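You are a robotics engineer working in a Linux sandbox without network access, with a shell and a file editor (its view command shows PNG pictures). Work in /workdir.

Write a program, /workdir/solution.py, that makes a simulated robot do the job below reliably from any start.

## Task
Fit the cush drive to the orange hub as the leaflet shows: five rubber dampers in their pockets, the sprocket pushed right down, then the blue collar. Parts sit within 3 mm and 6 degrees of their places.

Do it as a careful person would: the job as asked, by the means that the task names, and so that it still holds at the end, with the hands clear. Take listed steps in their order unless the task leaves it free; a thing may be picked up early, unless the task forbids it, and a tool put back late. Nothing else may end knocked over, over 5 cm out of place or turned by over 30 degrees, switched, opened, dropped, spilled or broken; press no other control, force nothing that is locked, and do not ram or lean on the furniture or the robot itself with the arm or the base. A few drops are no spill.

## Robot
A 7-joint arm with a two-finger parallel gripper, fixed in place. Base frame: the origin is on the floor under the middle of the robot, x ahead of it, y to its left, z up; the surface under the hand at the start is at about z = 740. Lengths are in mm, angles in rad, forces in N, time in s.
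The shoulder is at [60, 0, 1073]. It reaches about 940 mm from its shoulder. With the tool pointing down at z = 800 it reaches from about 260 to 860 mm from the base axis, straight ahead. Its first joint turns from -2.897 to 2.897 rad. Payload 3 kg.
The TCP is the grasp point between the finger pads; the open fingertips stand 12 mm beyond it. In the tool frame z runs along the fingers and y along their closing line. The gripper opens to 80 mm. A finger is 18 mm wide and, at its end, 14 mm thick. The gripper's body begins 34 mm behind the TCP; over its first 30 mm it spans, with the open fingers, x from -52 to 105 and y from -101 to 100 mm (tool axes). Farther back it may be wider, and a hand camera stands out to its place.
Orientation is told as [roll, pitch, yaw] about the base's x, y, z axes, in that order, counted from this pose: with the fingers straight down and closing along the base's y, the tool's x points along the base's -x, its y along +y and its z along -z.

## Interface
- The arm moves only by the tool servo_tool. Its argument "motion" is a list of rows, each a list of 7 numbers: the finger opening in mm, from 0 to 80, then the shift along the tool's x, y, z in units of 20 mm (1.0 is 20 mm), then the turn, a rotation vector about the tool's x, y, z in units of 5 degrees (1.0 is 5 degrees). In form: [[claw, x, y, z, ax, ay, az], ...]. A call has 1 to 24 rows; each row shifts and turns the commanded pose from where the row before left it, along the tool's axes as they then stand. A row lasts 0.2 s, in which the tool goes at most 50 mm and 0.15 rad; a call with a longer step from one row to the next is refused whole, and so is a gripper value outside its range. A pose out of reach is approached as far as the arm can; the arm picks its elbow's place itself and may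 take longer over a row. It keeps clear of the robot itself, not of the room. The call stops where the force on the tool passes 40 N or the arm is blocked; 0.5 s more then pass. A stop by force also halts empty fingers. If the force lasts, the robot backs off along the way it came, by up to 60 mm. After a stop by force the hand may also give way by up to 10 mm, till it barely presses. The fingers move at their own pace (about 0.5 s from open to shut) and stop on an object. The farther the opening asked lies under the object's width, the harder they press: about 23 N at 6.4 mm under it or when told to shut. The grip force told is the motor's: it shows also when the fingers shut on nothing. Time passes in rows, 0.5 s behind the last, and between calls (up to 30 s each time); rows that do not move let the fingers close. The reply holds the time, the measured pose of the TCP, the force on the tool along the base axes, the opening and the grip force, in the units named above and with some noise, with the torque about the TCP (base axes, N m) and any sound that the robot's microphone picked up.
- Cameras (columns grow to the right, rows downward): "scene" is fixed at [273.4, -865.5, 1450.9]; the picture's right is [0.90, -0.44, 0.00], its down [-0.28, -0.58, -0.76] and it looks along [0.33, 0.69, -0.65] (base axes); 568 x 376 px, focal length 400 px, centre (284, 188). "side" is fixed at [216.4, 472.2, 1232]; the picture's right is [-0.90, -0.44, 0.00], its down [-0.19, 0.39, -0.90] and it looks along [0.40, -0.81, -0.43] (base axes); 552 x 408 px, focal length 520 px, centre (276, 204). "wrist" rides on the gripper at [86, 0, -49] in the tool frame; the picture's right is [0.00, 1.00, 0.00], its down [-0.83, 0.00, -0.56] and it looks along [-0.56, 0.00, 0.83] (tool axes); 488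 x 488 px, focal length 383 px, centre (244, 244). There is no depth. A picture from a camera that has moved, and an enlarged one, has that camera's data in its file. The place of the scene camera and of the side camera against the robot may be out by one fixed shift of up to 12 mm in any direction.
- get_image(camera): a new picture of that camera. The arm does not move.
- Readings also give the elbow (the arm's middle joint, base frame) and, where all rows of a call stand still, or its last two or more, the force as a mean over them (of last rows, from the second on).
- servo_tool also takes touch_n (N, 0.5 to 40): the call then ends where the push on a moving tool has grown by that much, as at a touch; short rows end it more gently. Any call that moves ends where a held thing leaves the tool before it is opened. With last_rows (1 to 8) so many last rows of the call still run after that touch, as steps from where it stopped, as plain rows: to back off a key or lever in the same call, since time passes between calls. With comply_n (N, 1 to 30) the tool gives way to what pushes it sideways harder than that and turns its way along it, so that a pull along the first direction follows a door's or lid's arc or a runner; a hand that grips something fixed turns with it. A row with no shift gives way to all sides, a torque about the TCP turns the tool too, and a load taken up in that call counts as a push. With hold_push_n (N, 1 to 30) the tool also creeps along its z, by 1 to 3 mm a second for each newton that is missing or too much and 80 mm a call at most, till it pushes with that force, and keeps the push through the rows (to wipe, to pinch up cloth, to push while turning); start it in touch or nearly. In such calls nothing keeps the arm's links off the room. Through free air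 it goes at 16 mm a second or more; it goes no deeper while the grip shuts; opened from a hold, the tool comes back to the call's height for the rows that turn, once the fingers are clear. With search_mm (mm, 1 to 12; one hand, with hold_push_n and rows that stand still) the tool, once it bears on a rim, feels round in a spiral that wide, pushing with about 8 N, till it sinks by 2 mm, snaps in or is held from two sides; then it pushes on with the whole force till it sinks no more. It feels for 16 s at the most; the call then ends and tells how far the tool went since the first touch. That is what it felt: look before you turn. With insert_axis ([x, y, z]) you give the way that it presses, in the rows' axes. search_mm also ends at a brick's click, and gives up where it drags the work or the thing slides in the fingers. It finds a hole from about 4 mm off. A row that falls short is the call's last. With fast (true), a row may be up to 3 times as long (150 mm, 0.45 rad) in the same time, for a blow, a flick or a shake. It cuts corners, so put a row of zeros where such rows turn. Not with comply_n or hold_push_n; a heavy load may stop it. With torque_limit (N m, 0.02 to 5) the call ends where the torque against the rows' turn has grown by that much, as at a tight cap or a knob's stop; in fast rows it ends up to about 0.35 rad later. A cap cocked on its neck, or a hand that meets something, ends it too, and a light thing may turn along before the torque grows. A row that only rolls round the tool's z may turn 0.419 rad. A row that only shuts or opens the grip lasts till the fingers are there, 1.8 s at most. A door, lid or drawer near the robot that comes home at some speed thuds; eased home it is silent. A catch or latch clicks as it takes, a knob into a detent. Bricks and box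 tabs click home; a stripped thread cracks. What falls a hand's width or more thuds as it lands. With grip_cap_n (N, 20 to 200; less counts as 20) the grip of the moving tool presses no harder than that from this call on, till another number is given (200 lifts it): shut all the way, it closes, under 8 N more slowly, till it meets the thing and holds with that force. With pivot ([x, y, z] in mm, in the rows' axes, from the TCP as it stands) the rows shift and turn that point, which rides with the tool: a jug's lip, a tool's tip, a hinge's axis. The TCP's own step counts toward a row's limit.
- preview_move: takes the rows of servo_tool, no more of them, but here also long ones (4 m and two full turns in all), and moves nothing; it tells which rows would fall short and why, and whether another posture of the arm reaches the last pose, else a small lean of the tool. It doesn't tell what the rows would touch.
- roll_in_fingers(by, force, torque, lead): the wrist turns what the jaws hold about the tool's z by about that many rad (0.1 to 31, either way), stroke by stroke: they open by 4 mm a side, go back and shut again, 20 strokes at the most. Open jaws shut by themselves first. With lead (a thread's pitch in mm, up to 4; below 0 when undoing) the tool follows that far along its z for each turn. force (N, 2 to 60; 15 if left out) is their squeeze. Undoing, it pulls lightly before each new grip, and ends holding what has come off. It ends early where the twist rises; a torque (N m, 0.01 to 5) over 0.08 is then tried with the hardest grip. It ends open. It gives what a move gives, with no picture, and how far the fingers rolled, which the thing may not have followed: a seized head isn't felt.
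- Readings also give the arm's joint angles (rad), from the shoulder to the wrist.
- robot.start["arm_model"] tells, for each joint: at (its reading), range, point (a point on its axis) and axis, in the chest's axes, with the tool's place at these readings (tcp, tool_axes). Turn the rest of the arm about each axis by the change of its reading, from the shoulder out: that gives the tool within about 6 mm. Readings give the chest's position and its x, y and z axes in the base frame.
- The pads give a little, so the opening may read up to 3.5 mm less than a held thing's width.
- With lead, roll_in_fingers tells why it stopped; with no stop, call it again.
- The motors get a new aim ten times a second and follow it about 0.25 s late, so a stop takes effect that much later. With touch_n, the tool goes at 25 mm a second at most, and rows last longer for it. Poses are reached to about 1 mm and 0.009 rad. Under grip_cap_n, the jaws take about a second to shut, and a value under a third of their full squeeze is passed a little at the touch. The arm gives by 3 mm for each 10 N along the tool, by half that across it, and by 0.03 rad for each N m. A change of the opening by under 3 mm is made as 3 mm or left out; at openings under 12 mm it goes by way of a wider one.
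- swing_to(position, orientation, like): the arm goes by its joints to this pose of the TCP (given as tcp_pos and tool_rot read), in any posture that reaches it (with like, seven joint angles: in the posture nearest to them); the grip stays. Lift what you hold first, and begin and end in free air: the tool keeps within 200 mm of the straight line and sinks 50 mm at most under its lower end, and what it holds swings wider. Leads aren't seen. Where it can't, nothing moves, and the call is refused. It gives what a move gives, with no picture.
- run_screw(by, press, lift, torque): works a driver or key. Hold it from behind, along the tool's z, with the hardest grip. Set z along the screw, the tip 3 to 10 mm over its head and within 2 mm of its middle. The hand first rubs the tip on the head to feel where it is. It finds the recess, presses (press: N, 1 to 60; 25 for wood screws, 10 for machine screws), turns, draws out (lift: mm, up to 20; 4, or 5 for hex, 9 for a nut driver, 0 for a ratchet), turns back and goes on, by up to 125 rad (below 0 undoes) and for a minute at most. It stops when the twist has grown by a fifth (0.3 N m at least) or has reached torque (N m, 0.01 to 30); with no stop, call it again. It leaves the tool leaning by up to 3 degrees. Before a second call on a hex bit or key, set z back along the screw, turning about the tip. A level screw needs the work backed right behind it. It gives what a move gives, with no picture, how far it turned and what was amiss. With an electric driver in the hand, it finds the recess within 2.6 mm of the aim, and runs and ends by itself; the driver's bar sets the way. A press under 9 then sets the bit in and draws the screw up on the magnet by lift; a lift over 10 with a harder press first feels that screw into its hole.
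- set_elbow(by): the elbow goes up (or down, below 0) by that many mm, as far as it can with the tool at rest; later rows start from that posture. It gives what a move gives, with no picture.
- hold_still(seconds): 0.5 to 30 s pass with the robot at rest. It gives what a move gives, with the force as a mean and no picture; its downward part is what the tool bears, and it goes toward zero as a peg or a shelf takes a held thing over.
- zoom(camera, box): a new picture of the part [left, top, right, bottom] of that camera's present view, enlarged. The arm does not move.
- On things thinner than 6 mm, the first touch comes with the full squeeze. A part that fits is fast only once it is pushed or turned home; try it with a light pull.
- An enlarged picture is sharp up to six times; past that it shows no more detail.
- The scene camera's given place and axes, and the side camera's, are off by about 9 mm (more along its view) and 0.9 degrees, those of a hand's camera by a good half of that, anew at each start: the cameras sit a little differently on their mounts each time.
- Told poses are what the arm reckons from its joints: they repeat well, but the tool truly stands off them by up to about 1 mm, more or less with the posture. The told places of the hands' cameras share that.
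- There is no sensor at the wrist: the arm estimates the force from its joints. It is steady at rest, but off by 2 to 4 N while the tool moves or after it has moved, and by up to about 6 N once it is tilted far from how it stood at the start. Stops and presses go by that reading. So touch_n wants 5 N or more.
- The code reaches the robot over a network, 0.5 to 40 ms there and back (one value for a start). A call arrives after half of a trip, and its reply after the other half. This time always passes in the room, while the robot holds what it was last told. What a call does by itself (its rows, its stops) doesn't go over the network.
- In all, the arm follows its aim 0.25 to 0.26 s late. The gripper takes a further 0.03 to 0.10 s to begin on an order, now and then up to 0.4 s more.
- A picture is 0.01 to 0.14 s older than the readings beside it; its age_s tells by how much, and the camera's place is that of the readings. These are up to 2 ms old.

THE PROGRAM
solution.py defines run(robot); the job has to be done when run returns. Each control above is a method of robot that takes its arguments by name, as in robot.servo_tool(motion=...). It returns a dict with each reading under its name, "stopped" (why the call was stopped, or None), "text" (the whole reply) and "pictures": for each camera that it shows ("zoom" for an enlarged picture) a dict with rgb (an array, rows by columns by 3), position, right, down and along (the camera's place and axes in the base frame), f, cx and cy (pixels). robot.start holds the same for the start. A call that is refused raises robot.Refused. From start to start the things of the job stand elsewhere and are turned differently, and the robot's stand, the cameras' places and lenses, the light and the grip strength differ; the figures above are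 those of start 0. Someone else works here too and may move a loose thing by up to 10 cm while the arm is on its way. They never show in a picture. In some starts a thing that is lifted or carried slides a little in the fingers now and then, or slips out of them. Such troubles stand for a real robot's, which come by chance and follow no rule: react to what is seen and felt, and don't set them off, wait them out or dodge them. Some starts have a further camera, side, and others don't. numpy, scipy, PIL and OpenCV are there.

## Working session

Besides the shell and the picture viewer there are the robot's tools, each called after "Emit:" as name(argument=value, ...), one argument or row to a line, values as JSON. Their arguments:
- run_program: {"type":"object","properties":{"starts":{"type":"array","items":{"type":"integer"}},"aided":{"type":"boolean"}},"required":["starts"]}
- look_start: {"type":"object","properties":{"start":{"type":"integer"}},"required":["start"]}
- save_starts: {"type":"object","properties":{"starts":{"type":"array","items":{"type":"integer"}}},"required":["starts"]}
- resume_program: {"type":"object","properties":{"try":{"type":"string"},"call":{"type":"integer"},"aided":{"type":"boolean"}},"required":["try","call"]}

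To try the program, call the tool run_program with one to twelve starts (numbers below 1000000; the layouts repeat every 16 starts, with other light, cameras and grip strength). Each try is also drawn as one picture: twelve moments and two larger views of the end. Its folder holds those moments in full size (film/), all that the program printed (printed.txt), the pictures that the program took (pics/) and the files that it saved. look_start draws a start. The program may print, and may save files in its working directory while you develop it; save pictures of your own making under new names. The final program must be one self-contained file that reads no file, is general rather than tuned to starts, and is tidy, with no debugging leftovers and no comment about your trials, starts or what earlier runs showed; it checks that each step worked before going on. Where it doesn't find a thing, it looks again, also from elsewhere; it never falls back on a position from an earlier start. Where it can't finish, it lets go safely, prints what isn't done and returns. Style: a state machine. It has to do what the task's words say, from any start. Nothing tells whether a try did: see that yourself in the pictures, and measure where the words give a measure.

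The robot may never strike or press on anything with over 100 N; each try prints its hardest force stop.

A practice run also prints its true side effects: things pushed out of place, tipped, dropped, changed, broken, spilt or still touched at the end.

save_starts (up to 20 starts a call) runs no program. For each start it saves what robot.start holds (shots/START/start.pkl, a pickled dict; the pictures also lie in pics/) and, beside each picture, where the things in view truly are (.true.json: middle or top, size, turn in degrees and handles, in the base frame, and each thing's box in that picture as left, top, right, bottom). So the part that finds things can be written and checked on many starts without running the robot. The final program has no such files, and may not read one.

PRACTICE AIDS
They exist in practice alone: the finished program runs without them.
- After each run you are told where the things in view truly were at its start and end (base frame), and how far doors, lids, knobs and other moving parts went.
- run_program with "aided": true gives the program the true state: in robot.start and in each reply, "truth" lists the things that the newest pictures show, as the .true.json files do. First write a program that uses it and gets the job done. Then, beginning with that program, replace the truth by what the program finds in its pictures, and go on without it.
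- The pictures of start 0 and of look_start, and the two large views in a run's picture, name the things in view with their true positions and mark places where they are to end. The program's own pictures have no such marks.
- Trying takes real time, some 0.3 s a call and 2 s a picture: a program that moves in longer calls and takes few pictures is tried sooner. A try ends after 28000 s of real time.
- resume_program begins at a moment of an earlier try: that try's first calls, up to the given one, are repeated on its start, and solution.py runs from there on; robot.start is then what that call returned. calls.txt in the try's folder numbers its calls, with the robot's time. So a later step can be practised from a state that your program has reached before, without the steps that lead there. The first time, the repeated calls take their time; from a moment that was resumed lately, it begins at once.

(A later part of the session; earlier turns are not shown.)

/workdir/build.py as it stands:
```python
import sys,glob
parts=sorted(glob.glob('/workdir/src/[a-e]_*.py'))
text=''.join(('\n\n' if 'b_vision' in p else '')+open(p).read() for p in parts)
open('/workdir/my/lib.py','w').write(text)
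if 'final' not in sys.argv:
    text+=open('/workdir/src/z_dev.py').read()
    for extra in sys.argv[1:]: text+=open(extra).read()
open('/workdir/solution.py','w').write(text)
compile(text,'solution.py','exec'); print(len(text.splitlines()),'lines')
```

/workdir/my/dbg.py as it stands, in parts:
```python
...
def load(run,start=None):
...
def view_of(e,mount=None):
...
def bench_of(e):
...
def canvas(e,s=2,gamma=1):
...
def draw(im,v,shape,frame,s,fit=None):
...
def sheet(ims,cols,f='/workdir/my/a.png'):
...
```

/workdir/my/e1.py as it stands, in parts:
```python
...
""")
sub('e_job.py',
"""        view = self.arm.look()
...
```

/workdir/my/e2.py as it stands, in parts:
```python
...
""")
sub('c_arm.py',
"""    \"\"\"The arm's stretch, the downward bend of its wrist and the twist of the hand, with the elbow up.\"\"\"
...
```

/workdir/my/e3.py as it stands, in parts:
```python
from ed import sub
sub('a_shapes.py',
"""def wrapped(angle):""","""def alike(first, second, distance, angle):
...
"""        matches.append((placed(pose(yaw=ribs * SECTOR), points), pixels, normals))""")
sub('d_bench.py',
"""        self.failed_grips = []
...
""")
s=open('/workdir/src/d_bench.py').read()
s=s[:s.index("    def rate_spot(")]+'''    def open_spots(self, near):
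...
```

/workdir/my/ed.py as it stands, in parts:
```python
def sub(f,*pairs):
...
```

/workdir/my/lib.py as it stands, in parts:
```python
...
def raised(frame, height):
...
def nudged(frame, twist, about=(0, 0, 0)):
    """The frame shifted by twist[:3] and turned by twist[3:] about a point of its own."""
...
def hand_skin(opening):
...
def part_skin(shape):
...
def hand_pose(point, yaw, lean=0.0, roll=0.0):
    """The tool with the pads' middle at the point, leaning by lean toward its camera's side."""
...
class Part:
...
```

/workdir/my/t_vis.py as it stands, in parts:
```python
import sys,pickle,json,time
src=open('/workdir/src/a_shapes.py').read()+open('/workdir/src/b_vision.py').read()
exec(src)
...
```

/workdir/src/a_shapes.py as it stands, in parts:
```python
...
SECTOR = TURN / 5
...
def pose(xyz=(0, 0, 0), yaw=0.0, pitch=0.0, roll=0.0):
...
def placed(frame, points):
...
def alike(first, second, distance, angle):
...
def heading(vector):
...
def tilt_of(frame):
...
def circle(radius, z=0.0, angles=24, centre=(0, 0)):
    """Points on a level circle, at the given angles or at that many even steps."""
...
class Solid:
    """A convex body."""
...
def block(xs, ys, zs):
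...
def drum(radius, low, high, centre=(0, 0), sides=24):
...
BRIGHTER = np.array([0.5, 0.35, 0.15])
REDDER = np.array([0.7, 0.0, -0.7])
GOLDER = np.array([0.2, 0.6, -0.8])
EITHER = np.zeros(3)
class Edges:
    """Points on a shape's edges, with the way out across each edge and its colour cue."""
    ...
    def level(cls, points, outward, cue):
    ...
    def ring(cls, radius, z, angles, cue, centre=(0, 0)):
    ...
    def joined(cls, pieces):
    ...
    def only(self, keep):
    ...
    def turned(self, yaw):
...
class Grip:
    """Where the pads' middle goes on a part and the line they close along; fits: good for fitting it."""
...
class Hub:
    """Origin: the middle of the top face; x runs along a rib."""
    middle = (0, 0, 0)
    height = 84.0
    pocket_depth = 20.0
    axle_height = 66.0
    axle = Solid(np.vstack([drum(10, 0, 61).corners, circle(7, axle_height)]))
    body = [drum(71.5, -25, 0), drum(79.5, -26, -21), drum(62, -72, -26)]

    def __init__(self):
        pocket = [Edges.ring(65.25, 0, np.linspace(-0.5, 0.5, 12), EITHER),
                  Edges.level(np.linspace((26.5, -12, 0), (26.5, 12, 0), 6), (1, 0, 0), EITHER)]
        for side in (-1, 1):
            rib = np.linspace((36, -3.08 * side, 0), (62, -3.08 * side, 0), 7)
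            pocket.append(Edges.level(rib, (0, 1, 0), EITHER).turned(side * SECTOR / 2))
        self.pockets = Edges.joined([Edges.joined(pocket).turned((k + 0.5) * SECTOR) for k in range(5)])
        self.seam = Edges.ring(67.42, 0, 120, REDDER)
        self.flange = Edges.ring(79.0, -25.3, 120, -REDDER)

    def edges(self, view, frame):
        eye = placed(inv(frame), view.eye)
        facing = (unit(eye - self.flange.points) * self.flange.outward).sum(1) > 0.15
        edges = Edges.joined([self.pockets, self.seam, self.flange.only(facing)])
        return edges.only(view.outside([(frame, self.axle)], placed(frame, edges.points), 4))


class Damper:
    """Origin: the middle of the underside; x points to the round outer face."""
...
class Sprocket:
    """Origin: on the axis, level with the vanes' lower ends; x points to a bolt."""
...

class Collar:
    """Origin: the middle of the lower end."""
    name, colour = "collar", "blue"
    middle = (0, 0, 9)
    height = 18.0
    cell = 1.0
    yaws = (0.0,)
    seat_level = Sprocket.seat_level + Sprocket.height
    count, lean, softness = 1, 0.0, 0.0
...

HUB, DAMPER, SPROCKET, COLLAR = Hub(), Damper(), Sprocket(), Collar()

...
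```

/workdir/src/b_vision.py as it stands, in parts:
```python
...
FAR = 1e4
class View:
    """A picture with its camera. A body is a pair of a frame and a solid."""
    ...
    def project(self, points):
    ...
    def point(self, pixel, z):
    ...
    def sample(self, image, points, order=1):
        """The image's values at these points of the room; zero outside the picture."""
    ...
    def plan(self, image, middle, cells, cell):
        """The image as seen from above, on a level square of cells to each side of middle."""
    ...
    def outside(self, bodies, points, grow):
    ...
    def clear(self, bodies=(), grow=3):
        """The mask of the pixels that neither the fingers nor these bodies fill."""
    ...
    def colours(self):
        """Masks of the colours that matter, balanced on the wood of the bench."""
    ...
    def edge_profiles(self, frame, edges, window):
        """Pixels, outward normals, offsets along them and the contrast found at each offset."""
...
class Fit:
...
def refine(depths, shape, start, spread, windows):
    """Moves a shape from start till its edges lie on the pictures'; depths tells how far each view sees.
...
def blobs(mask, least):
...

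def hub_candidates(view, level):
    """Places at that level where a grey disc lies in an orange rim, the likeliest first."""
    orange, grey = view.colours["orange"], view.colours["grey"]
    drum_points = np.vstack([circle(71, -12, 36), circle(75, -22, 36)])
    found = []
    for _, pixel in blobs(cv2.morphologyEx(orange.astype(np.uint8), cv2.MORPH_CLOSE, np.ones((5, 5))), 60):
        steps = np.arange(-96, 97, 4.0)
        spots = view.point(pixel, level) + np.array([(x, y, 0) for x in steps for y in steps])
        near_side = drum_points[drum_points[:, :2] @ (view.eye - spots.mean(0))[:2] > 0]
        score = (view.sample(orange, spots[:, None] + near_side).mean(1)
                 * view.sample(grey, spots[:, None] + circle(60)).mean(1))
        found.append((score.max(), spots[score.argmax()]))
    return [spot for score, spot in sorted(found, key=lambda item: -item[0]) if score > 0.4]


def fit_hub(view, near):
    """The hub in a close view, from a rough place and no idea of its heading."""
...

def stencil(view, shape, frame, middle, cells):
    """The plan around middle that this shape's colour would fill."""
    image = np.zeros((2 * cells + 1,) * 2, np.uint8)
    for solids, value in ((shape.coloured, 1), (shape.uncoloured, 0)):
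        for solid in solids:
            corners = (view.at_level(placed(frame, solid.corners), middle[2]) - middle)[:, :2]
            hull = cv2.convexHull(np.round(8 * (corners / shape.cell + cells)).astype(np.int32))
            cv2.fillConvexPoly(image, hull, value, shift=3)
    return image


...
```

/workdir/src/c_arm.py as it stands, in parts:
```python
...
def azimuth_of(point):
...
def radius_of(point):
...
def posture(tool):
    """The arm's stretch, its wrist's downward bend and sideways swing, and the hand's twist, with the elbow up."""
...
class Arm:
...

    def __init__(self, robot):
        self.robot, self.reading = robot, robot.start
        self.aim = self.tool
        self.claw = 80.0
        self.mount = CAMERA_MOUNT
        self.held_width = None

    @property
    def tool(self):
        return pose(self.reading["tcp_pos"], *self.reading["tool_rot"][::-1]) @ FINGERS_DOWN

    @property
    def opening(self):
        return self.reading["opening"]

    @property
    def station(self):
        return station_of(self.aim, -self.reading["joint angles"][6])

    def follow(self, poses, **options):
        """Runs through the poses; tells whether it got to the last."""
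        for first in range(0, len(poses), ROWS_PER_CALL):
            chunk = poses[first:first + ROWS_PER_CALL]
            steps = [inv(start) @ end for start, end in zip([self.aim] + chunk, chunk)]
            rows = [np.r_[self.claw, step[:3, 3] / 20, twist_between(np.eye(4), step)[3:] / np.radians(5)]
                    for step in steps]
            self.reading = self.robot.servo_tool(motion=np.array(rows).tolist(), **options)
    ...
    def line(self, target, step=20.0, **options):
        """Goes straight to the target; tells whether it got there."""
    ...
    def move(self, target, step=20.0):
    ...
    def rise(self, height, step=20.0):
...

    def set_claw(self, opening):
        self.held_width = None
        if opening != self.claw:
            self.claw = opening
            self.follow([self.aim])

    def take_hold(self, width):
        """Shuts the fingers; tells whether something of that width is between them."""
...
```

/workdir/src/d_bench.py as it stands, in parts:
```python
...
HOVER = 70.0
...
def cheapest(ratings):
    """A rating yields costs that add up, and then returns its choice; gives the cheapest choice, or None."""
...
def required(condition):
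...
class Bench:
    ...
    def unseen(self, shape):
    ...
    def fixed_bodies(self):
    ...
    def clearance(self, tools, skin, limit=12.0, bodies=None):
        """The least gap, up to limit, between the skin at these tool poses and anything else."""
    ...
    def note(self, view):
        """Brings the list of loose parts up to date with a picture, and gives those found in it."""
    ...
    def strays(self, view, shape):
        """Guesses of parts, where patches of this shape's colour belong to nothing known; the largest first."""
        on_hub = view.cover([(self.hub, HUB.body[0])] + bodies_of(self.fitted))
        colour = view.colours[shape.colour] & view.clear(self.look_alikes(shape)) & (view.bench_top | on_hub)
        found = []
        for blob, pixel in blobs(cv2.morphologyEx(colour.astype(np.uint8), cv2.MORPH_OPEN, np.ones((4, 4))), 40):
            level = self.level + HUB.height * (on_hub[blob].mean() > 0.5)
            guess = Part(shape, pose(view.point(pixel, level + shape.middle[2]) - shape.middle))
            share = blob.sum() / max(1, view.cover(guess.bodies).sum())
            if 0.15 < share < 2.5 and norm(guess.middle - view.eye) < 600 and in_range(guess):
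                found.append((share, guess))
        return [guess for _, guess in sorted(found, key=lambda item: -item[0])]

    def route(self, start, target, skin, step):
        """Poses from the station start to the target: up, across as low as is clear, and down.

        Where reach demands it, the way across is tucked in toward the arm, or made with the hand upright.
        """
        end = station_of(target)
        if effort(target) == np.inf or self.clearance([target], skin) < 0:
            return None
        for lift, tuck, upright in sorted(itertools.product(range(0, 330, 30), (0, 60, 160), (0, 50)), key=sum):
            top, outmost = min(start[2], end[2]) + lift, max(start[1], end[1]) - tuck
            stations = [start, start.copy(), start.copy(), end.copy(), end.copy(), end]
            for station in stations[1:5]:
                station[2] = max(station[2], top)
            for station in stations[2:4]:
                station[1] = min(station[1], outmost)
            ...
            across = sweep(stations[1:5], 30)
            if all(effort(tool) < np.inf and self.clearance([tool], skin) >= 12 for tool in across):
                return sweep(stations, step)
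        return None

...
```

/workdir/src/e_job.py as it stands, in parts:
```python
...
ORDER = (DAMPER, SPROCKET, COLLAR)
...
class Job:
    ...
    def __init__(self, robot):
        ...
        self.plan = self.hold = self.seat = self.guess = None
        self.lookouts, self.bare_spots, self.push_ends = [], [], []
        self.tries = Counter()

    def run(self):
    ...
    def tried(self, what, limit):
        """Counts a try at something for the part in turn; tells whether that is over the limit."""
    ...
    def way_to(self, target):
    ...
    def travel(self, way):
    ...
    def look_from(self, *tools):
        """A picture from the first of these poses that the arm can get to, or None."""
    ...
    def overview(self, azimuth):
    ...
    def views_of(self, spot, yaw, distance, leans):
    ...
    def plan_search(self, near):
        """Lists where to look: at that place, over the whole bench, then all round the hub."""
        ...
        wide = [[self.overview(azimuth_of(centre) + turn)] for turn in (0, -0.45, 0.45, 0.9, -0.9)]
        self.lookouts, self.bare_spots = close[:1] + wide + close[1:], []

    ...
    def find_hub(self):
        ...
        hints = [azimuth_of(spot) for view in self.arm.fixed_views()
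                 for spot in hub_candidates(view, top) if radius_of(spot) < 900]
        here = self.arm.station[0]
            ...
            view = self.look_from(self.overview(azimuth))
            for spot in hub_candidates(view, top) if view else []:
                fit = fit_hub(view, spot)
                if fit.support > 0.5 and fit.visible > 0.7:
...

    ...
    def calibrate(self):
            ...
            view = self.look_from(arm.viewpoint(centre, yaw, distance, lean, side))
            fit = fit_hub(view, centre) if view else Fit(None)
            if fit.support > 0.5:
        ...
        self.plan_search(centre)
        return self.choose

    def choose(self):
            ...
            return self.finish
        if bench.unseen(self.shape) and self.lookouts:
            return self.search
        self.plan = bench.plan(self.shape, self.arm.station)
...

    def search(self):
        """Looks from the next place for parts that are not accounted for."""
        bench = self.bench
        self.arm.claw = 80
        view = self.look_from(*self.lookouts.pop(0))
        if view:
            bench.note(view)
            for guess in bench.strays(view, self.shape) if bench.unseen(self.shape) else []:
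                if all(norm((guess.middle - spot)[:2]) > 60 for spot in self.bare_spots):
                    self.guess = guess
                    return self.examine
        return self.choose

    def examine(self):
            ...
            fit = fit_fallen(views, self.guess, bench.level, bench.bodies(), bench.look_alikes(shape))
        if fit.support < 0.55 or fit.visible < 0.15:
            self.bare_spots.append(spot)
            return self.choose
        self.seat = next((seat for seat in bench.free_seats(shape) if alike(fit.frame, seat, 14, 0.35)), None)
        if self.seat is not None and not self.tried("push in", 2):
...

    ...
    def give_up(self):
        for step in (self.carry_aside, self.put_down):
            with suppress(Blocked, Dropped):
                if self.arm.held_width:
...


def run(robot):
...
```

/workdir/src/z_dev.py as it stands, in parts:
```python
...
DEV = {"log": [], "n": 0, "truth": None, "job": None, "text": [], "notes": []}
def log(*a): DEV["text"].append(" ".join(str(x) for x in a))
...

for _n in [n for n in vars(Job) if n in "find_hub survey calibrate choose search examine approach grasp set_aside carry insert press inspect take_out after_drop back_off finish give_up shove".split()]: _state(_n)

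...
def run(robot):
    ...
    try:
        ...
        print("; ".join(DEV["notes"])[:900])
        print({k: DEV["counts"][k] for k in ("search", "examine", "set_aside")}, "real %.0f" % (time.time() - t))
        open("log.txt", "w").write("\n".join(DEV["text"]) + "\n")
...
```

View /workdir/my/a.png

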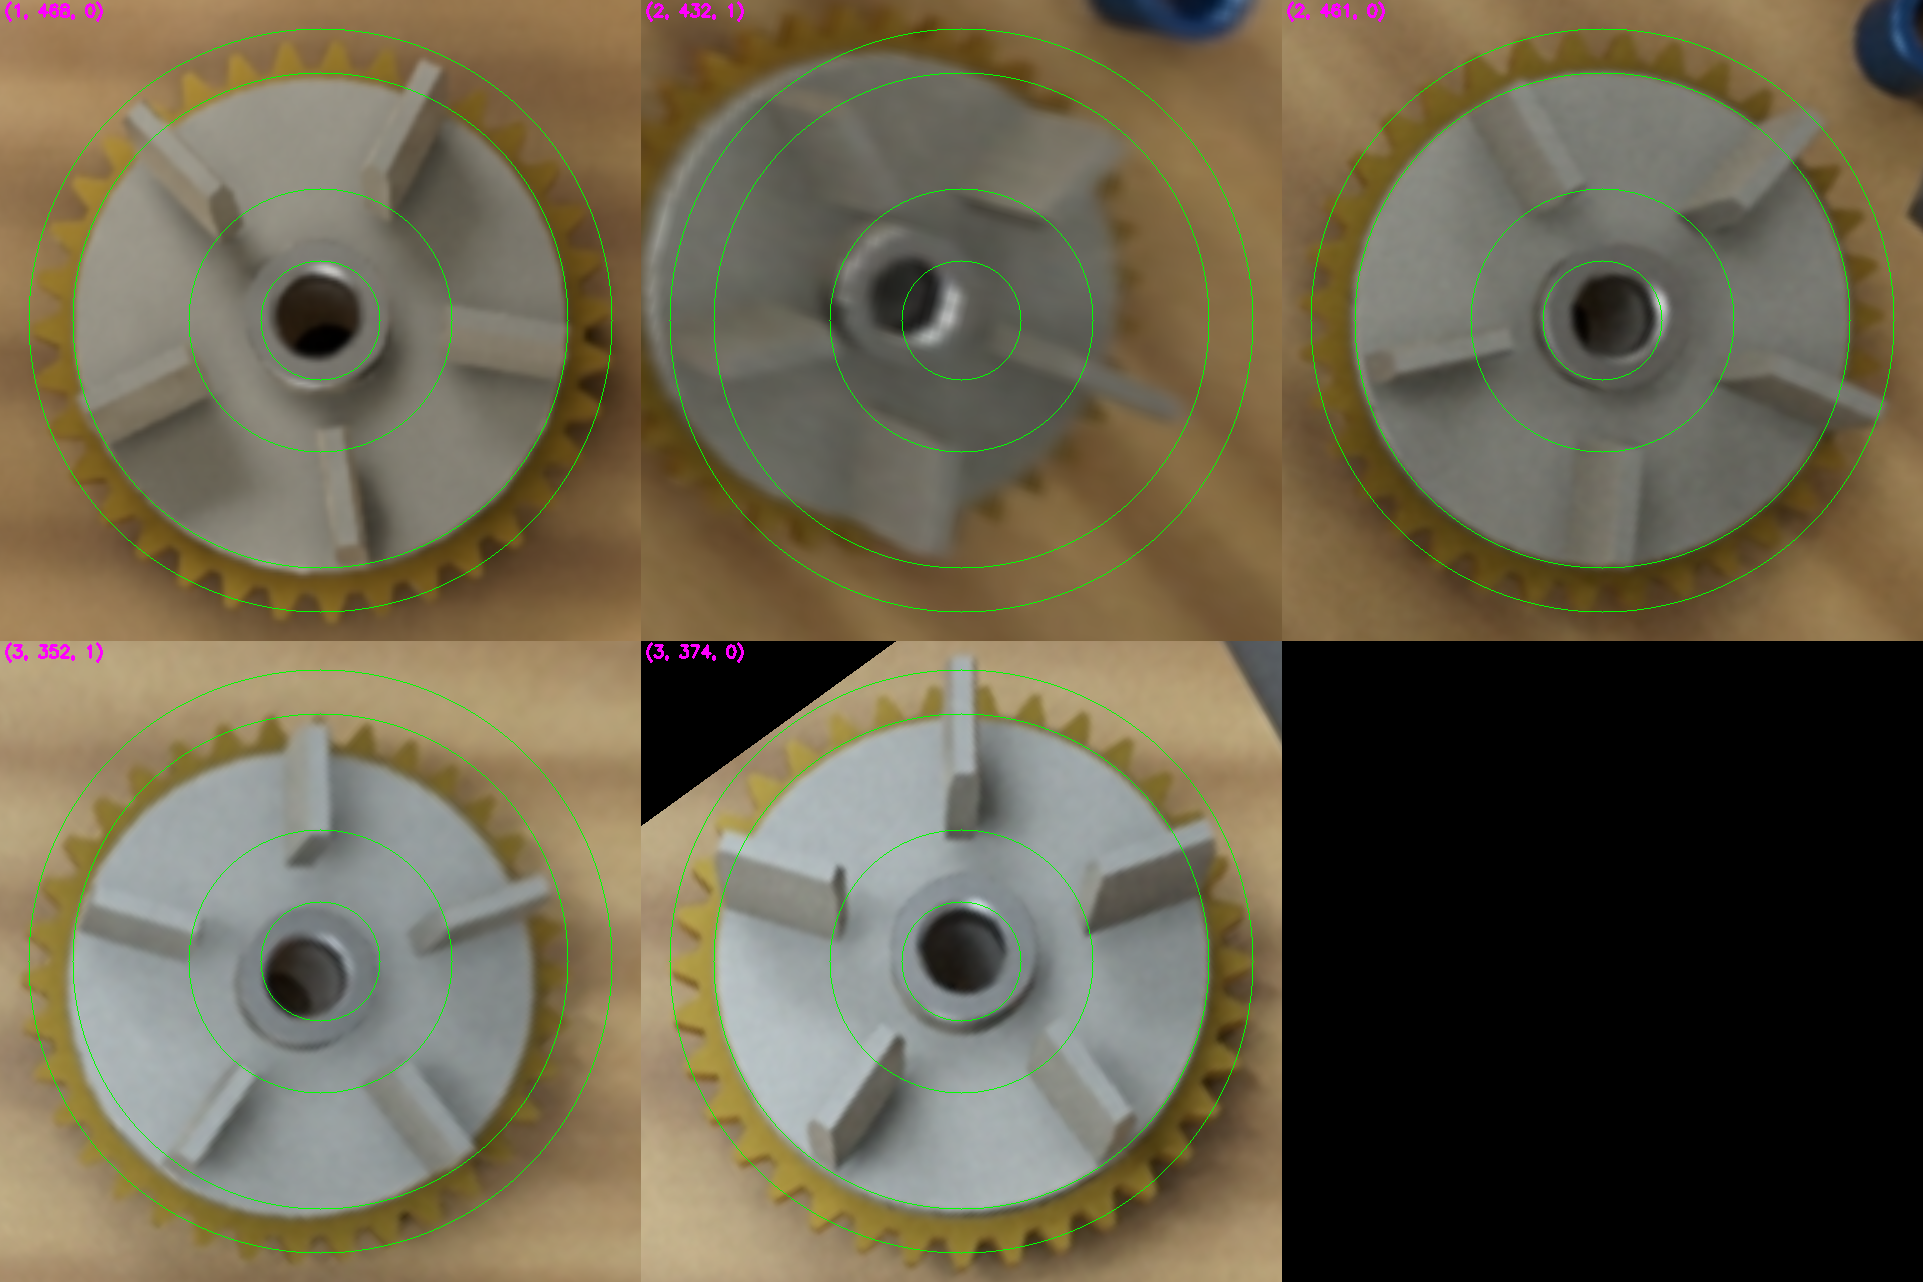

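```bash
cd /workdir; cat > my/p.py <<'E'
from ed import sub
sub('a_shapes.py','''    """Origin: the middle of the top face; x runs along a rib."""
    middle = (0, 0, 0)
''','''    """Origin: the middle of the top face; x runs along a rib."""
    colour, cue, grey_radius = "orange", REDDER, 67.42
    rim = np.vstack([circle(71, -12, 36), circle(75, -22, 36)])
    middle = (0, 0, 0)
''','''        self.pockets = Edges.joined([Edges.joined(pocket).turned((k + 0.5) * SECTOR) for k in range(5)])
        self.seam = Edges.ring(67.42, 0, 120, REDDER)
''','''        self.spokes = Edges.joined([Edges.joined(pocket).turned((k + 0.5) * SECTOR) for k in range(5)])
        self.seam = Edges.ring(self.grey_radius, 0, 120, self.cue)
''','[self.pockets, self.seam','[self.spokes, self.seam',
'''class Collar:''','''class Upturned:
    """The sprocket on its back. Origin: the middle of its flange; x runs along a vane."""
    colour, cue, grey_radius = "gold", GOLDER, 62.0
    rim = circle(66, -6, 36)
    middle = (0, 0, 0)
    height = 32.0
    grip = Grip((51, 0, 14), (0, 1, 0), 8, 30, False)

    def __init__(self):
        vane = np.vstack([block((30, 60), (-4, 4), (0, 18)).corners, block((30, 60), (-2.5, 2.5), (24,)).corners])
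        self.vanes = [Solid(placed(pose(yaw=k * SECTOR), vane)) for k in range(5)]
        self.solids = [drum(73, -10, -6), drum(62, -6, 0), drum(25, -self.height, -10)] + self.vanes
        self.spokes = Edges.joined([
            Edges.level(np.linspace((33, y, z), (57, y, z), 6), (0, 1, 0), EITHER).turned(k * SECTOR)
            for y, z in ((-2.5, 24), (2.5, 24), (-4, 0), (4, 0)) for k in range(5)])
        self.rings = Edges.joined([Edges.ring(self.grey_radius, 0, 120, self.cue), Edges.ring(10.4, 8, 24, BRIGHTER)])

    def edges(self, view, frame):
        seen = view.outside([(frame, vane) for vane in self.vanes], placed(frame, self.rings.points), 2)
        return Edges.joined([self.spokes, self.rings.only(seen)])


class Collar:''','HUB, DAMPER, SPROCKET, COLLAR = Hub(), Damper(), Sprocket(), Collar()','HUB, DAMPER, SPROCKET, UPTURNED, COLLAR = Hub(), Damper(), Sprocket(), Upturned(), Collar()')
s=open('/workdir/src/b_vision.py').read()
a=s.index('def hub_candidates'); b=s.index('def stencil')
new='''def wheel_spots(view, wheel, level, clear=True):
    """Places at that level where a grey disc lies in a rim of the wheel's colour, the likeliest first."""
    colour, grey = view.colours[wheel.colour] & clear, view.colours["grey"]
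    found = []
    for _, pixel in blobs(cv2.morphologyEx(colour.astype(np.uint8), cv2.MORPH_CLOSE, np.ones((5, 5))), 60):
        steps = np.arange(-96, 97, 4.0)
        spots = view.point(pixel, level) + np.array([(x, y, 0) for x in steps for y in steps])
        near_side = wheel.rim[wheel.rim[:, :2] @ (view.eye - spots.mean(0))[:2] > 0]
        score = (view.sample(colour, spots[:, None] + near_side).mean(1)
                 * view.sample(grey, spots[:, None] + circle(wheel.grey_radius - 7)).mean(1))
        found.append((score.max(), spots[score.argmax()]))
    return [spot for score, spot in sorted(found, key=lambda item: -item[0]) if score > 0.4]


def fit_wheel(view, wheel, near, tilt=0.01):
    """The hub or the upturned sprocket in a close view, from a rough place and no idea of its heading."""
    cells, beyond = 110, np.hypot(*np.mgrid[-72:73, -72:73]) - wheel.grey_radius
    rim, top = abs(beyond - 1.9) < 1.5, abs(beyond + 3.4) < 2.5
    score = cv2.matchTemplate(view.plan(view.rgb @ wheel.cue, near, cells, 1.0),
                              (rim / rim.sum() - top / top.sum()).astype(np.float32), cv2.TM_CCORR)
    middle = near + np.append(np.array(cv2.minMaxLoc(score)[3]) - (cells - 72), 0)
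    yaws = np.arange(72) * SECTOR / 72
    contrast = [np.minimum(view.edge_profiles(pose(middle, yaw), wheel.spokes, 0.5)[3].max(1), 15).mean()
                for yaw in yaws]
    start = pose(middle, yaws[np.argmax(contrast)])
    return refine({view: FAR * view.clear()}, wheel, start, (5, 5, 8, tilt, tilt, 0.05), (4, 3, 2, 2))


'''
open('/workdir/src/b_vision.py','w').write(s[:a]+new+s[b:])
sub('e_job.py','for spot in hub_candidates(view, top) if radius','for spot in wheel_spots(view, HUB, top) if radius',
'for spot in hub_candidates(view, top) if view','for spot in wheel_spots(view, HUB, top) if view','fit_hub(view, spot)','fit_wheel(view, HUB, spot)','fit_hub(view, centre)','fit_wheel(view, HUB, centre)')
E
cd my; python3 p.py; cd ..; python3 build.py; cd my; cat > t1.py <<'E'
from dbg import *
ims=[]
for s,c,n0 in ((1,(412,-99),433),(2,(718,207),421),(3,(376,-328),341)):
    L=load(14,s); seen=[]
    for e in L:
        if e['n']>n0 and e['camera']=='wrist' and not any(alike(e['tool'],t,5,.05) for t in seen):
            seen.append(e['tool']); v=view_of(e); b=bench_of(e); p=v.project(np.array([*c,775.]))
            sp=wheel_spots(v,UPTURNED,772,v.clear(b.fixed_bodies()))
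            out=[]
            for x in sp[:1]:
                f=fit_wheel(v,UPTURNED,x,0.03); out.append((np.round(f.frame[:3,3],1),round(np.degrees(heading(f.frame[:3,0])),1),round(np.degrees(tilt_of(f.frame)),1),round(f.support,2),round(f.visible,2)))
                if len(ims)<6 and norm(v.eye-x)<430:
                    im=canvas(e,3); draw(im,v,UPTURNED,f.frame,3,f); q=np.clip((p*3).astype(int),310,1464-310); ims.append(im[q[1]-310:q[1]+310,q[0]-310:q[0]+310])
            if sp or ((p>0).all() and (p<488).all()): print(s,e['n'],np.round(p),int(norm(v.eye-[*c,775])),len(sp),*out)
sheet(ims,3)
E
python3 t1.py
```

```text
1807 lines
1 444 [200.  25.] 401 0
1 468 [118. 136.] 333 2 (array([411.9, -97.6, 772.4]), np.float64(10.1), np.float64(0.6), np.float64(0.79), np.float64(1.0))
2 429 [ 40. 260.] 564 1 (array([714.7, 206.9, 772.5]), np.float64(21.4), np.float64(2.6), np.float64(0.62), np.float64(0.84))
2 432 [272. 290.] 533 1 (array([711.7, 203.7, 778.6]), np.float64(23.9), np.float64(0.7), np.float64(0.65), np.float64(1.0))
2 446 [ 10. 113.] 341 1 (array([717.8, 207.3, 770.3]), np.float64(20.7), np.float64(2.3), np.float64(0.63), np.float64(0.51))
2 458 [ 43. 427.] 440 1 (array([715.1, 206.7, 773.2]), np.float64(14.8), np.float64(2.3), np.float64(0.76), np.float64(0.2))
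2 461 [142. 297.] 347 1 (array([716.7, 206.9, 774.2]), np.float64(23.7), np.float64(0.2), np.float64(0.79), np.float64(1.0))
3 346 [ 38. 119.] 357 1 (array([ 377.5, -326.5,  772.3]), np.float64(53.1), np.float64(0.4), np.float64(0.68), np.float64(0.68))
3 349 [41. 89.] 452 1 (array([ 376.8, -325.9,  773.8]), np.float64(52.6), np.float64(0.4), np.float64(0.81), np.float64(0.73))
3 352 [242. 132.] 420 2 (array([ 376.2, -327.4,  773.1]), np.float64(52.6), np.float64(0.0), np.float64(0.93), np.float64(1.0))
3 362 [443.  88.] 454 2 (array([ 373.7, -328.3,  773.9]), np.float64(53.2), np.float64(0.7), np.float64(0.75), np.float64(0.78))
3 374 [ 86. 280.] 355 3 (array([ 376.3, -326.5,  772.6]), np.float64(52.6), np.float64(0.3), np.float64(0.79), np.float64(1.0))
3 377 [163. 113.] 327 3 (array([ 376.4, -328. ,  770.7]), np.float64(52.8), np.float64(0.4), np.float64(0.8), np.float64(1.0))
```

View /workdir/my/a.png

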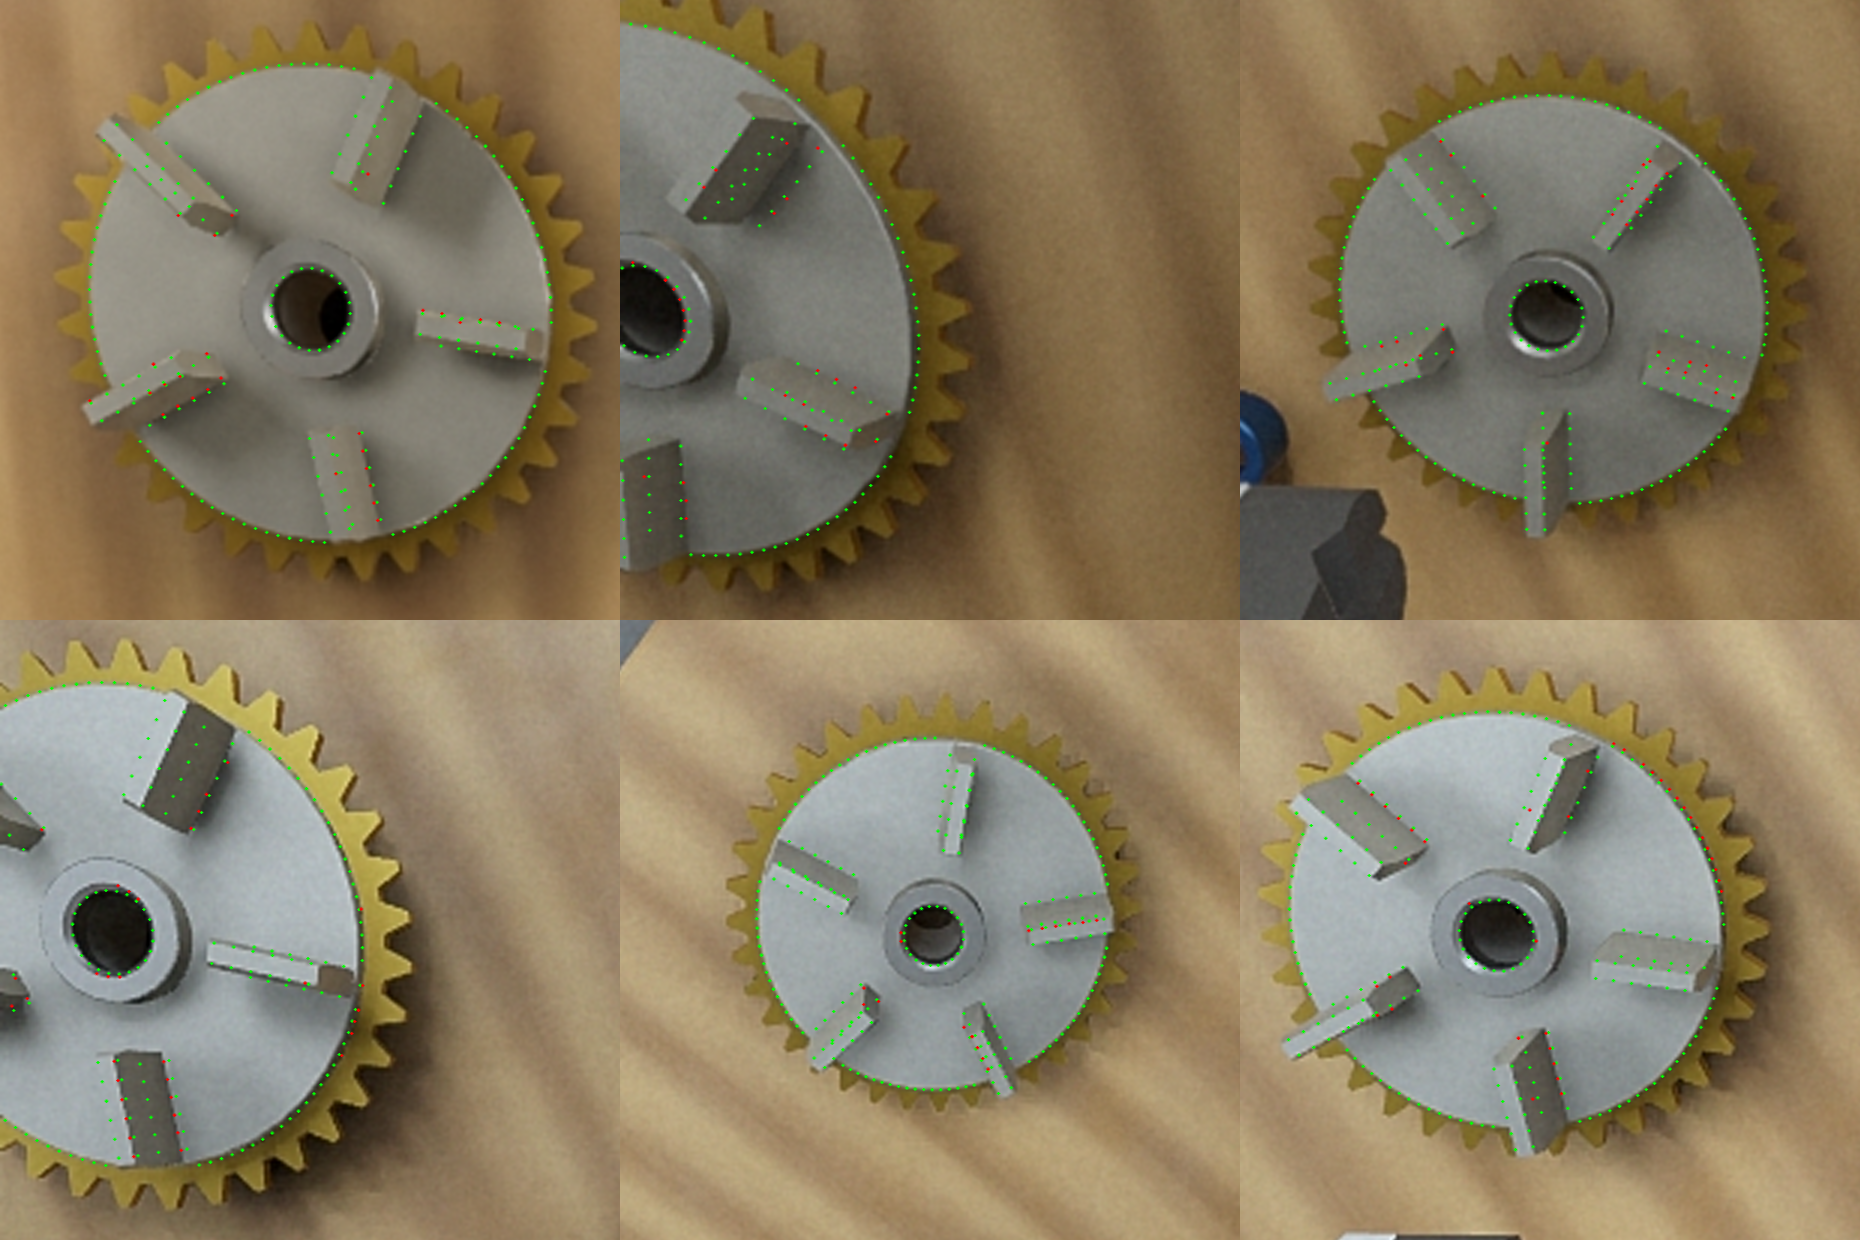

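```bash
cd /workdir; cat > my/p.py <<'E'
from ed import sub
s=open('/workdir/src/d_bench.py').read().rstrip('\n')+'\n'
s+='''
    def rate_roll(self, station, frame, lean):
        """Held by the vane on its x axis, the upturned sprocket rolls over its far rim and falls the rest."""
        skin, frames = part_skin(UPTURNED), [frame]
        for _ in range(round(np.pi / ROLL_STEP)):
            lowest = skin[placed(frames[-1], skin)[:, 2].argmin()]
            rolled = nudged(frames[-1], np.r_[0, 0, 0, -ROLL_STEP * frame[:3, 1]], lowest)
            frames.append(raised(rolled, self.level + 0.5 - placed(rolled, skin)[:, 2].min()))
        tool = hand_pose(placed(frame, UPTURNED.grip.point), heading(frame[:3, 0]), lean)
        tools = [rolled @ inv(frame) @ tool for rolled in frames[:round(ROLL_PAST_UPRIGHT / ROLL_STEP) + 1]]
        way = [tool @ pose((0, 0, -HOVER)), *tools, tools[-1] @ pose((0, 0, -HOVER))]
        yield max(map(effort, way)) + ((radius_of(frames[-1][:3, 3]) - 600) / 120) ** 2
        yield required(abs(np.diff([posture(tool)[3] for tool in way])).max() < 0.6)
        yield required(self.clearance(frames[1:], skin) > 0)
        yield required(self.clearance(way, hand_skin(UPTURNED.grip.opening)) > 3)
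        bodies = self.bodies() + Part(UPTURNED, frame).bodies
        route = self.route(station, way[0], hand_skin(80), 40, bodies)
        yield required(route is not None)
        return route, tools

    def roll(self, station, frame):
        """The route to an upturned sprocket and the tool poses that roll it over, or None."""
        return cheapest(self.rate_roll(station, frame @ pose(yaw=k * SECTOR), lean)
                        for k in range(5) for lean in np.radians(np.arange(-66, -35, 6)))
'''
open('/workdir/src/d_bench.py','w').write(s)
sub('d_bench.py','def route(self, start, target, skin, step):','def route(self, start, target, skin, step, bodies=None):',
'self.clearance([tool], skin) >= 12','self.clearance([tool], skin, 12, bodies) >= 12',
'''LEANS = ''','''ROLL_STEP, ROLL_PAST_UPRIGHT = np.radians((6, 108))
LEANS = ''')
sub('c_arm.py','''    def set_claw(self''','''    @property
    def wound_up(self):
        return abs(self.reading["joint angles"][2]) > 1.5

    def unwind(self):
        """Swings the arm back to the posture that it started in; the tool must be high above everything."""
        like = [self.station[0], *self.robot.start["joint angles"][1:]]
        self.reading = self.robot.swing_to(position=self.reading["tcp_pos"], orientation=self.reading["tool_rot"],
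                                           like=[float(angle) for angle in like])
        self.aim = self.tool

    def set_claw(self''')
sub('e_job.py','''        if bench.unseen(self.shape) and self.lookouts:
''','''        if self.arm.wound_up and not self.tried("unwind", 2):
            return self.unwind
        if bench.unseen(self.shape) and self.lookouts:
''','''    def search(self):
        """Looks from the next place for parts that are not accounted for."""
        bench = self.bench
        self.arm.claw = 80
        view = self.look_from(*self.lookouts.pop(0))
        if view:
            bench.note(view)
            for guess in bench.strays(view, self.shape) if bench.unseen(self.shape) else []:
                if all(norm((guess.middle - spot)[:2]) > 60 for spot in self.bare_spots):
                    self.guess = guess
                    return self.examine
        return self.choose
''','''    def unwind(self):
        self.travel(self.way_to(self.overview(azimuth_of(self.bench.hub[:3, 3]))))
        self.arm.unwind()
        return self.choose

    def search(self):
        """Looks from the next place for parts that are not accounted for."""
        bench = self.bench
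        self.arm.claw = 80
        view = self.look_from(*self.lookouts[0])
        if view:
            bench.note(view)
            for guess in bench.strays(view, self.shape) if bench.unseen(self.shape) else []:
                if all(norm((guess.middle - spot)[:2]) > 60 for spot in self.tried_spots):
                    self.guess = guess
                    self.tried_spots.append(guess.middle)
                    return self.turn_over if guess.shape is UPTURNED else self.examine
        del self.lookouts[0]
        return self.choose

    def turn_over(self):
        """Rolls an upturned sprocket over its rim, so that it tips back onto its vanes."""
        arm, spot, grip = self.arm, self.guess.middle, UPTURNED.grip
        view = self.look_from(*self.views_of(spot, 0, 280, (-0.5, -0.3, -0.1, 0.1)))
        fit = fit_wheel(view, UPTURNED, spot, tilt=0.05) if view else Fit(None)
        roll = self.bench.roll(arm.station, fit.frame) if fit.support > 0.55 else None
        if roll is None or self.tried("turn over", 4):
            return self.choose
        route, tools = roll
        arm.claw = grip.opening
        self.travel(route)
        if arm.line(tools[0], 4, touch_n=8) and arm.take_hold(grip.width):
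            arm.follow(tools[1:])
        arm.set_claw(grip.opening)
        arm.move(arm.aim @ pose((0, 0, -HOVER)), 3)
        self.plan_search(arm.aim[:3, 3])
        arm.rise(100)
        return self.choose
''','''            self.bare_spots.append(spot)
            return self.choose
''','''            return self.choose
''','fit.support < 0.55 or fit.visible < 0.15','fit.support < 0.6 or fit.visible < 0.15',
'self.lookouts, self.bare_spots, self.push_ends','self.lookouts, self.tried_spots, self.push_ends',
'self.lookouts, self.bare_spots = ','self.lookouts, self.tried_spots = ',
'with suppress(Blocked, Dropped):','with suppress(Blocked, Dropped, self.arm.robot.Refused):')
sub('d_bench.py','''        return [guess for _, guess in sorted(found, key=lambda item: -item[0])]
''','''        guesses = [guess for _, guess in sorted(found, key=lambda item: -item[0])]
        if shape is SPROCKET:
            spots = wheel_spots(view, UPTURNED, self.level + UPTURNED.height, colour)
            guesses = [Part(UPTURNED, pose(spot)) for spot in spots] + guesses
        return guesses
''')
sub('z_dev.py','give_up shove"','give_up turn_over unwind"','"examine", "set_aside")','"examine", "set_aside", "turn_over", "unwind") if DEV["counts"][k]'.replace(' if DEV["counts"][k]','')+' if DEV["counts"][k]')
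E
cd my; python3 p.py; cat > restore.py <<'E'


def restore(job, path, n):
    L = pickle.load(open(path + "/log.pkl", "rb")); e = [x for x in L if x["n"] <= n][-1]
    SH = {s.name: s for s in ORDER}; b = job.bench
    b.hub, b.plate, b.leaflet, job.arm.mount = e["hub"], e["plate"], e["leaflet"], e["mount"]
    b.fitted = [Part(SH[k], f) for k, f in e["fitted"]]
    b.loose = [Part(SH[l[0]], l[1], 400, 1, l[2]) for l in e["loose"]]
    for x in L:
        if x["state"] in ("find_hub", "survey") and x["camera"] == "wrist":
            v = View(x["picture"], x["tool"], x["opening"]); v.camera = v.tool @ e["mount"]; b.surveys.append(v)
    job.push_ends = [-0.3] if b.fitted else []
    job.arm.robot.start = dict(job.arm.robot.start, **{"joint angles": [0.1, -0.48, 0.02, 2.45, 0.01, 1.2, 0.15]})
def resumed(path, n, first):
    def main(job):
        restore(job, path, n); job.plan_search(job.arm.tool[:3, 3]); job.find_hub = getattr(job, first); job.run()
    DEV["main"] = main
E
echo 'resumed("/workdir/runs/014_start3", 341, "after_drop")' > go.py; cd ..; python3 build.py my/restore.py my/go.py; grep -n "bare_spots" src/*.py
```

```text
1892 lines
```

Emit:
resume_program(
  try="014_start3",
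  call=341,
  aided=true,
)

```text
start 3: the program ran to its end; ended at 513 s after 8 calls; force stops 0; side effects: none; picture: runs/015_start3/film.png
truly, at the start (base frame, mm): rubber damper middle [497.0, -75.0, 754.0], turned 108.0 degrees; rubber damper middle [717.0, -144.0, 754.0], turned -165.0 degrees; rubber damper middle [519.0, 44.0, 754.0], turned 125.0 degrees; rubber damper middle [618.0, 95.0, 754.0], turned 14.0 degrees; rubber damper middle [710.0, 5.0, 754.0], turned 167.0 degrees; sprocket flange middle [440.0, -264.0, 768.0], turned -119.0 degrees; axle collar middle [662.0, -335.0, 749.0], turned -118.0 degrees
truly, at the end (base frame, mm): rubber damper middle [544.0, -200.0, 818.0], turned 179.0 degrees; rubber damper middle [627.0, -173.0, 818.0], turned 36.0 degrees; rubber damper middle [576.0, -244.0, 818.0], turned -109.0 degrees; rubber damper middle [627.0, -227.0, 818.0], turned -36.0 degrees; rubber damper middle [576.0, -156.0, 818.0], turned 108.0 degrees; sprocket flange middle [376.0, -328.0, 768.0], turned -37.0 degrees; axle collar middle [662.0, -335.0, 749.0], turned -118.0 degrees
~~~~~~~~^^^^^^^^^^^^^^^^
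  File "solution.py", line 1815, in g
    DEV["log"].append(dict(n=DEV["n"], state=DEV.get("state"), camera=k["camera"], picture=r["pictures"][k["camera"]], tool=job.arm.tool, opening=job.arm.opening, truth=DEV["truth"], mount=job.arm.mount, hold=job.hold, hub=job.bench.hub, guess=job.guess and (job.guess.shape.name, job.guess.frame),
                                                                                                                                                                                                                                                                   ^^^^^^^^^^^^^^^^^^^^
AttributeError: 'Upturned' object has no attribute 'name'

after_drop@None#0 sprocket z957 hub55
{'search': 1, 'turn_over': 1} real 3
```

```bash
cd /workdir; sed -i 's/^DEV = {/UPTURNED.name = "upturned"\nDEV = {/' src/z_dev.py; python3 build.py my/restore.py my/go.py
```

```text
1893 lines
```

Emit:
resume_program(
  try="014_start3",
  call=341,
  aided=true,
)

```text
start 3: the program ran to its end; ended at 627 s after 75 calls; force stops 0; side effects: none; picture: runs/016_start3/film.png
truly, at the start (base frame, mm): rubber damper middle [497.0, -75.0, 754.0], turned 108.0 degrees; rubber damper middle [717.0, -144.0, 754.0], turned -165.0 degrees; rubber damper middle [519.0, 44.0, 754.0], turned 125.0 degrees; rubber damper middle [618.0, 95.0, 754.0], turned 14.0 degrees; rubber damper middle [710.0, 5.0, 754.0], turned 167.0 degrees; sprocket flange middle [440.0, -264.0, 768.0], turned -119.0 degrees; axle collar middle [662.0, -335.0, 749.0], turned -118.0 degrees
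truly, at the end (base frame, mm): rubber damper middle [544.0, -200.0, 818.0], turned 179.0 degrees; rubber damper middle [627.0, -173.0, 818.0], turned 36.0 degrees; rubber damper middle [576.0, -244.0, 818.0], turned -109.0 degrees; rubber damper middle [627.0, -227.0, 818.0], turned -36.0 degrees; rubber damper middle [576.0, -156.0, 818.0], turned 108.0 degrees; sprocket flange middle [590.0, -200.0, 837.0], turned -18.0 degrees; axle collar middle [590.0, -200.0, 874.0], turned -118.0 degrees; leaflet middle [926.0, -142.0, 873.0], turned -74.0 degrees
The cush drive is fitted.
after_drop@None#0 sprocket z957 hub55
{'search': 2, 'turn_over': 1} real 53
```

```bash
cd /workdir; head -24 runs/016_start3/log.txt | cut -c1-200; ls runs/016_start3/film | head -20
```

```text
[after_drop] #0 t505 j3=-0.25 j5=-0.12 j6=0.95 j7=-0.79 o0.0
!! after_drop@None#0 sprocket z957 hub55
[search] #2 t507 j3=-0.25 j5=-0.14 j6=1.09 j7=-0.79 o79.9
[turn_over] #5 t510 j3=-0.30 j5=0.07 j6=1.43 j7=-0.06 o79.9
      #10 t522 18rows {'touch_n': 8} -> [408.4, -286.0, 787.1] F[-1.3, 0.4, 2.7] o30.3 g0  
[search] #15 t535 j3=0.02 j5=0.74 j6=1.93 j7=-2.54 o30.3
   hub [ 590.3 -199.4  823.6] y0.0 t0.0 mount [ 7.6 -0.2 -3.4 -8.1  5.8 -2.7] leaflet [ 838.3 -175.4  739.6] y16.9 t0.0
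      sprocket [ 291.6 -454.1  767.6] y55.8 t0.1 from 328 sup0.89
      collar [ 663.1 -335.   747.9] y0.0 t0.0 from 414 sup0.92
   plan sprocket [ 291.6 -454.1  767.6] y55.8 t0.1 sup0.89 grip 9 direct r510 yaw0.19 lean-5 roll-0 eff0.0 cpu1.3
[approach] #19 t542 j3=0.06 j5=-0.01 j6=1.43 j7=0.00 o79.9
   plan sprocket [ 291.9 -454.5  767.3] y55.9 t0.0 | true [291.0, -454.0, 768.0] y-34.0 t0 sup0.97 grip 9 direct r511 yaw0.19 lean-5 roll0 eff0.0 cpu0.7
[grasp] #22 t547 j3=0.09 j5=-0.07 j6=0.66 j7=-0.14 o62.2
      #25 t551 9rows {'touch_n': 8} -> [292.6, -454.5, 794.5] F[0.4, 0.9, 0.8] o62.2 g0  
   held sup0.96 vis0.84 [ 291.7 -453.9  807.3] y55.9 t0.1 | true [291.0, -454.0, 808.0] y-34.0 t0 d [ 0.7  0.6 -0.2  0.  -0.  -0. ]
[carry] #29 t555 j3=0.10 j5=-0.09 j6=0.59 j7=-0.12 o50.0
   held sup0.97 vis0.84 [ 590.5 -199.9  932.9] y72.1 t0.4 | true [590.0, -200.0, 934.0] y-18.0 t0 d [ 0. -0. -0.  0.  0.  0.]
[insert] #32 t560 j3=0.42 j5=-0.09 j6=0.95 j7=0.32 o50.0
      #35 t567 24rows {'touch_n': 15} -> [591.5, -200.4, 877.1] F[0.0, 0.0, -3.8] o50.0 g31  
      #36 t569 5rows {'touch_n': 15} -> [591.5, -200.0, 863.3] F[1.1, -0.5, -1.8] o50.0 g31  
[press] #38 t571 j3=0.40 j5=-0.18 j6=0.78 j7=0.38 o61.8
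      #41 t574 7rows {'touch_n': 7} -> [590.5, -199.2, 876.8] F[-0.4, 0.3, 2.5] o26.6 g0 touch 
      #42 t578 12rows {'hold_push_n': 20} -> [590.5, -199.2, 876.8] F[-6.6, 2.4, 19.1] o26.6 g0  
   ends [-0.3  0.5]
00_500s.png
01_500s.png
02_528s.png
03_528s.png
04_559s.png
05_559s.png
06_592s.png
07_592s.png
08_623s.png
09_623s.png
10_627s.png
11_627s.png
```

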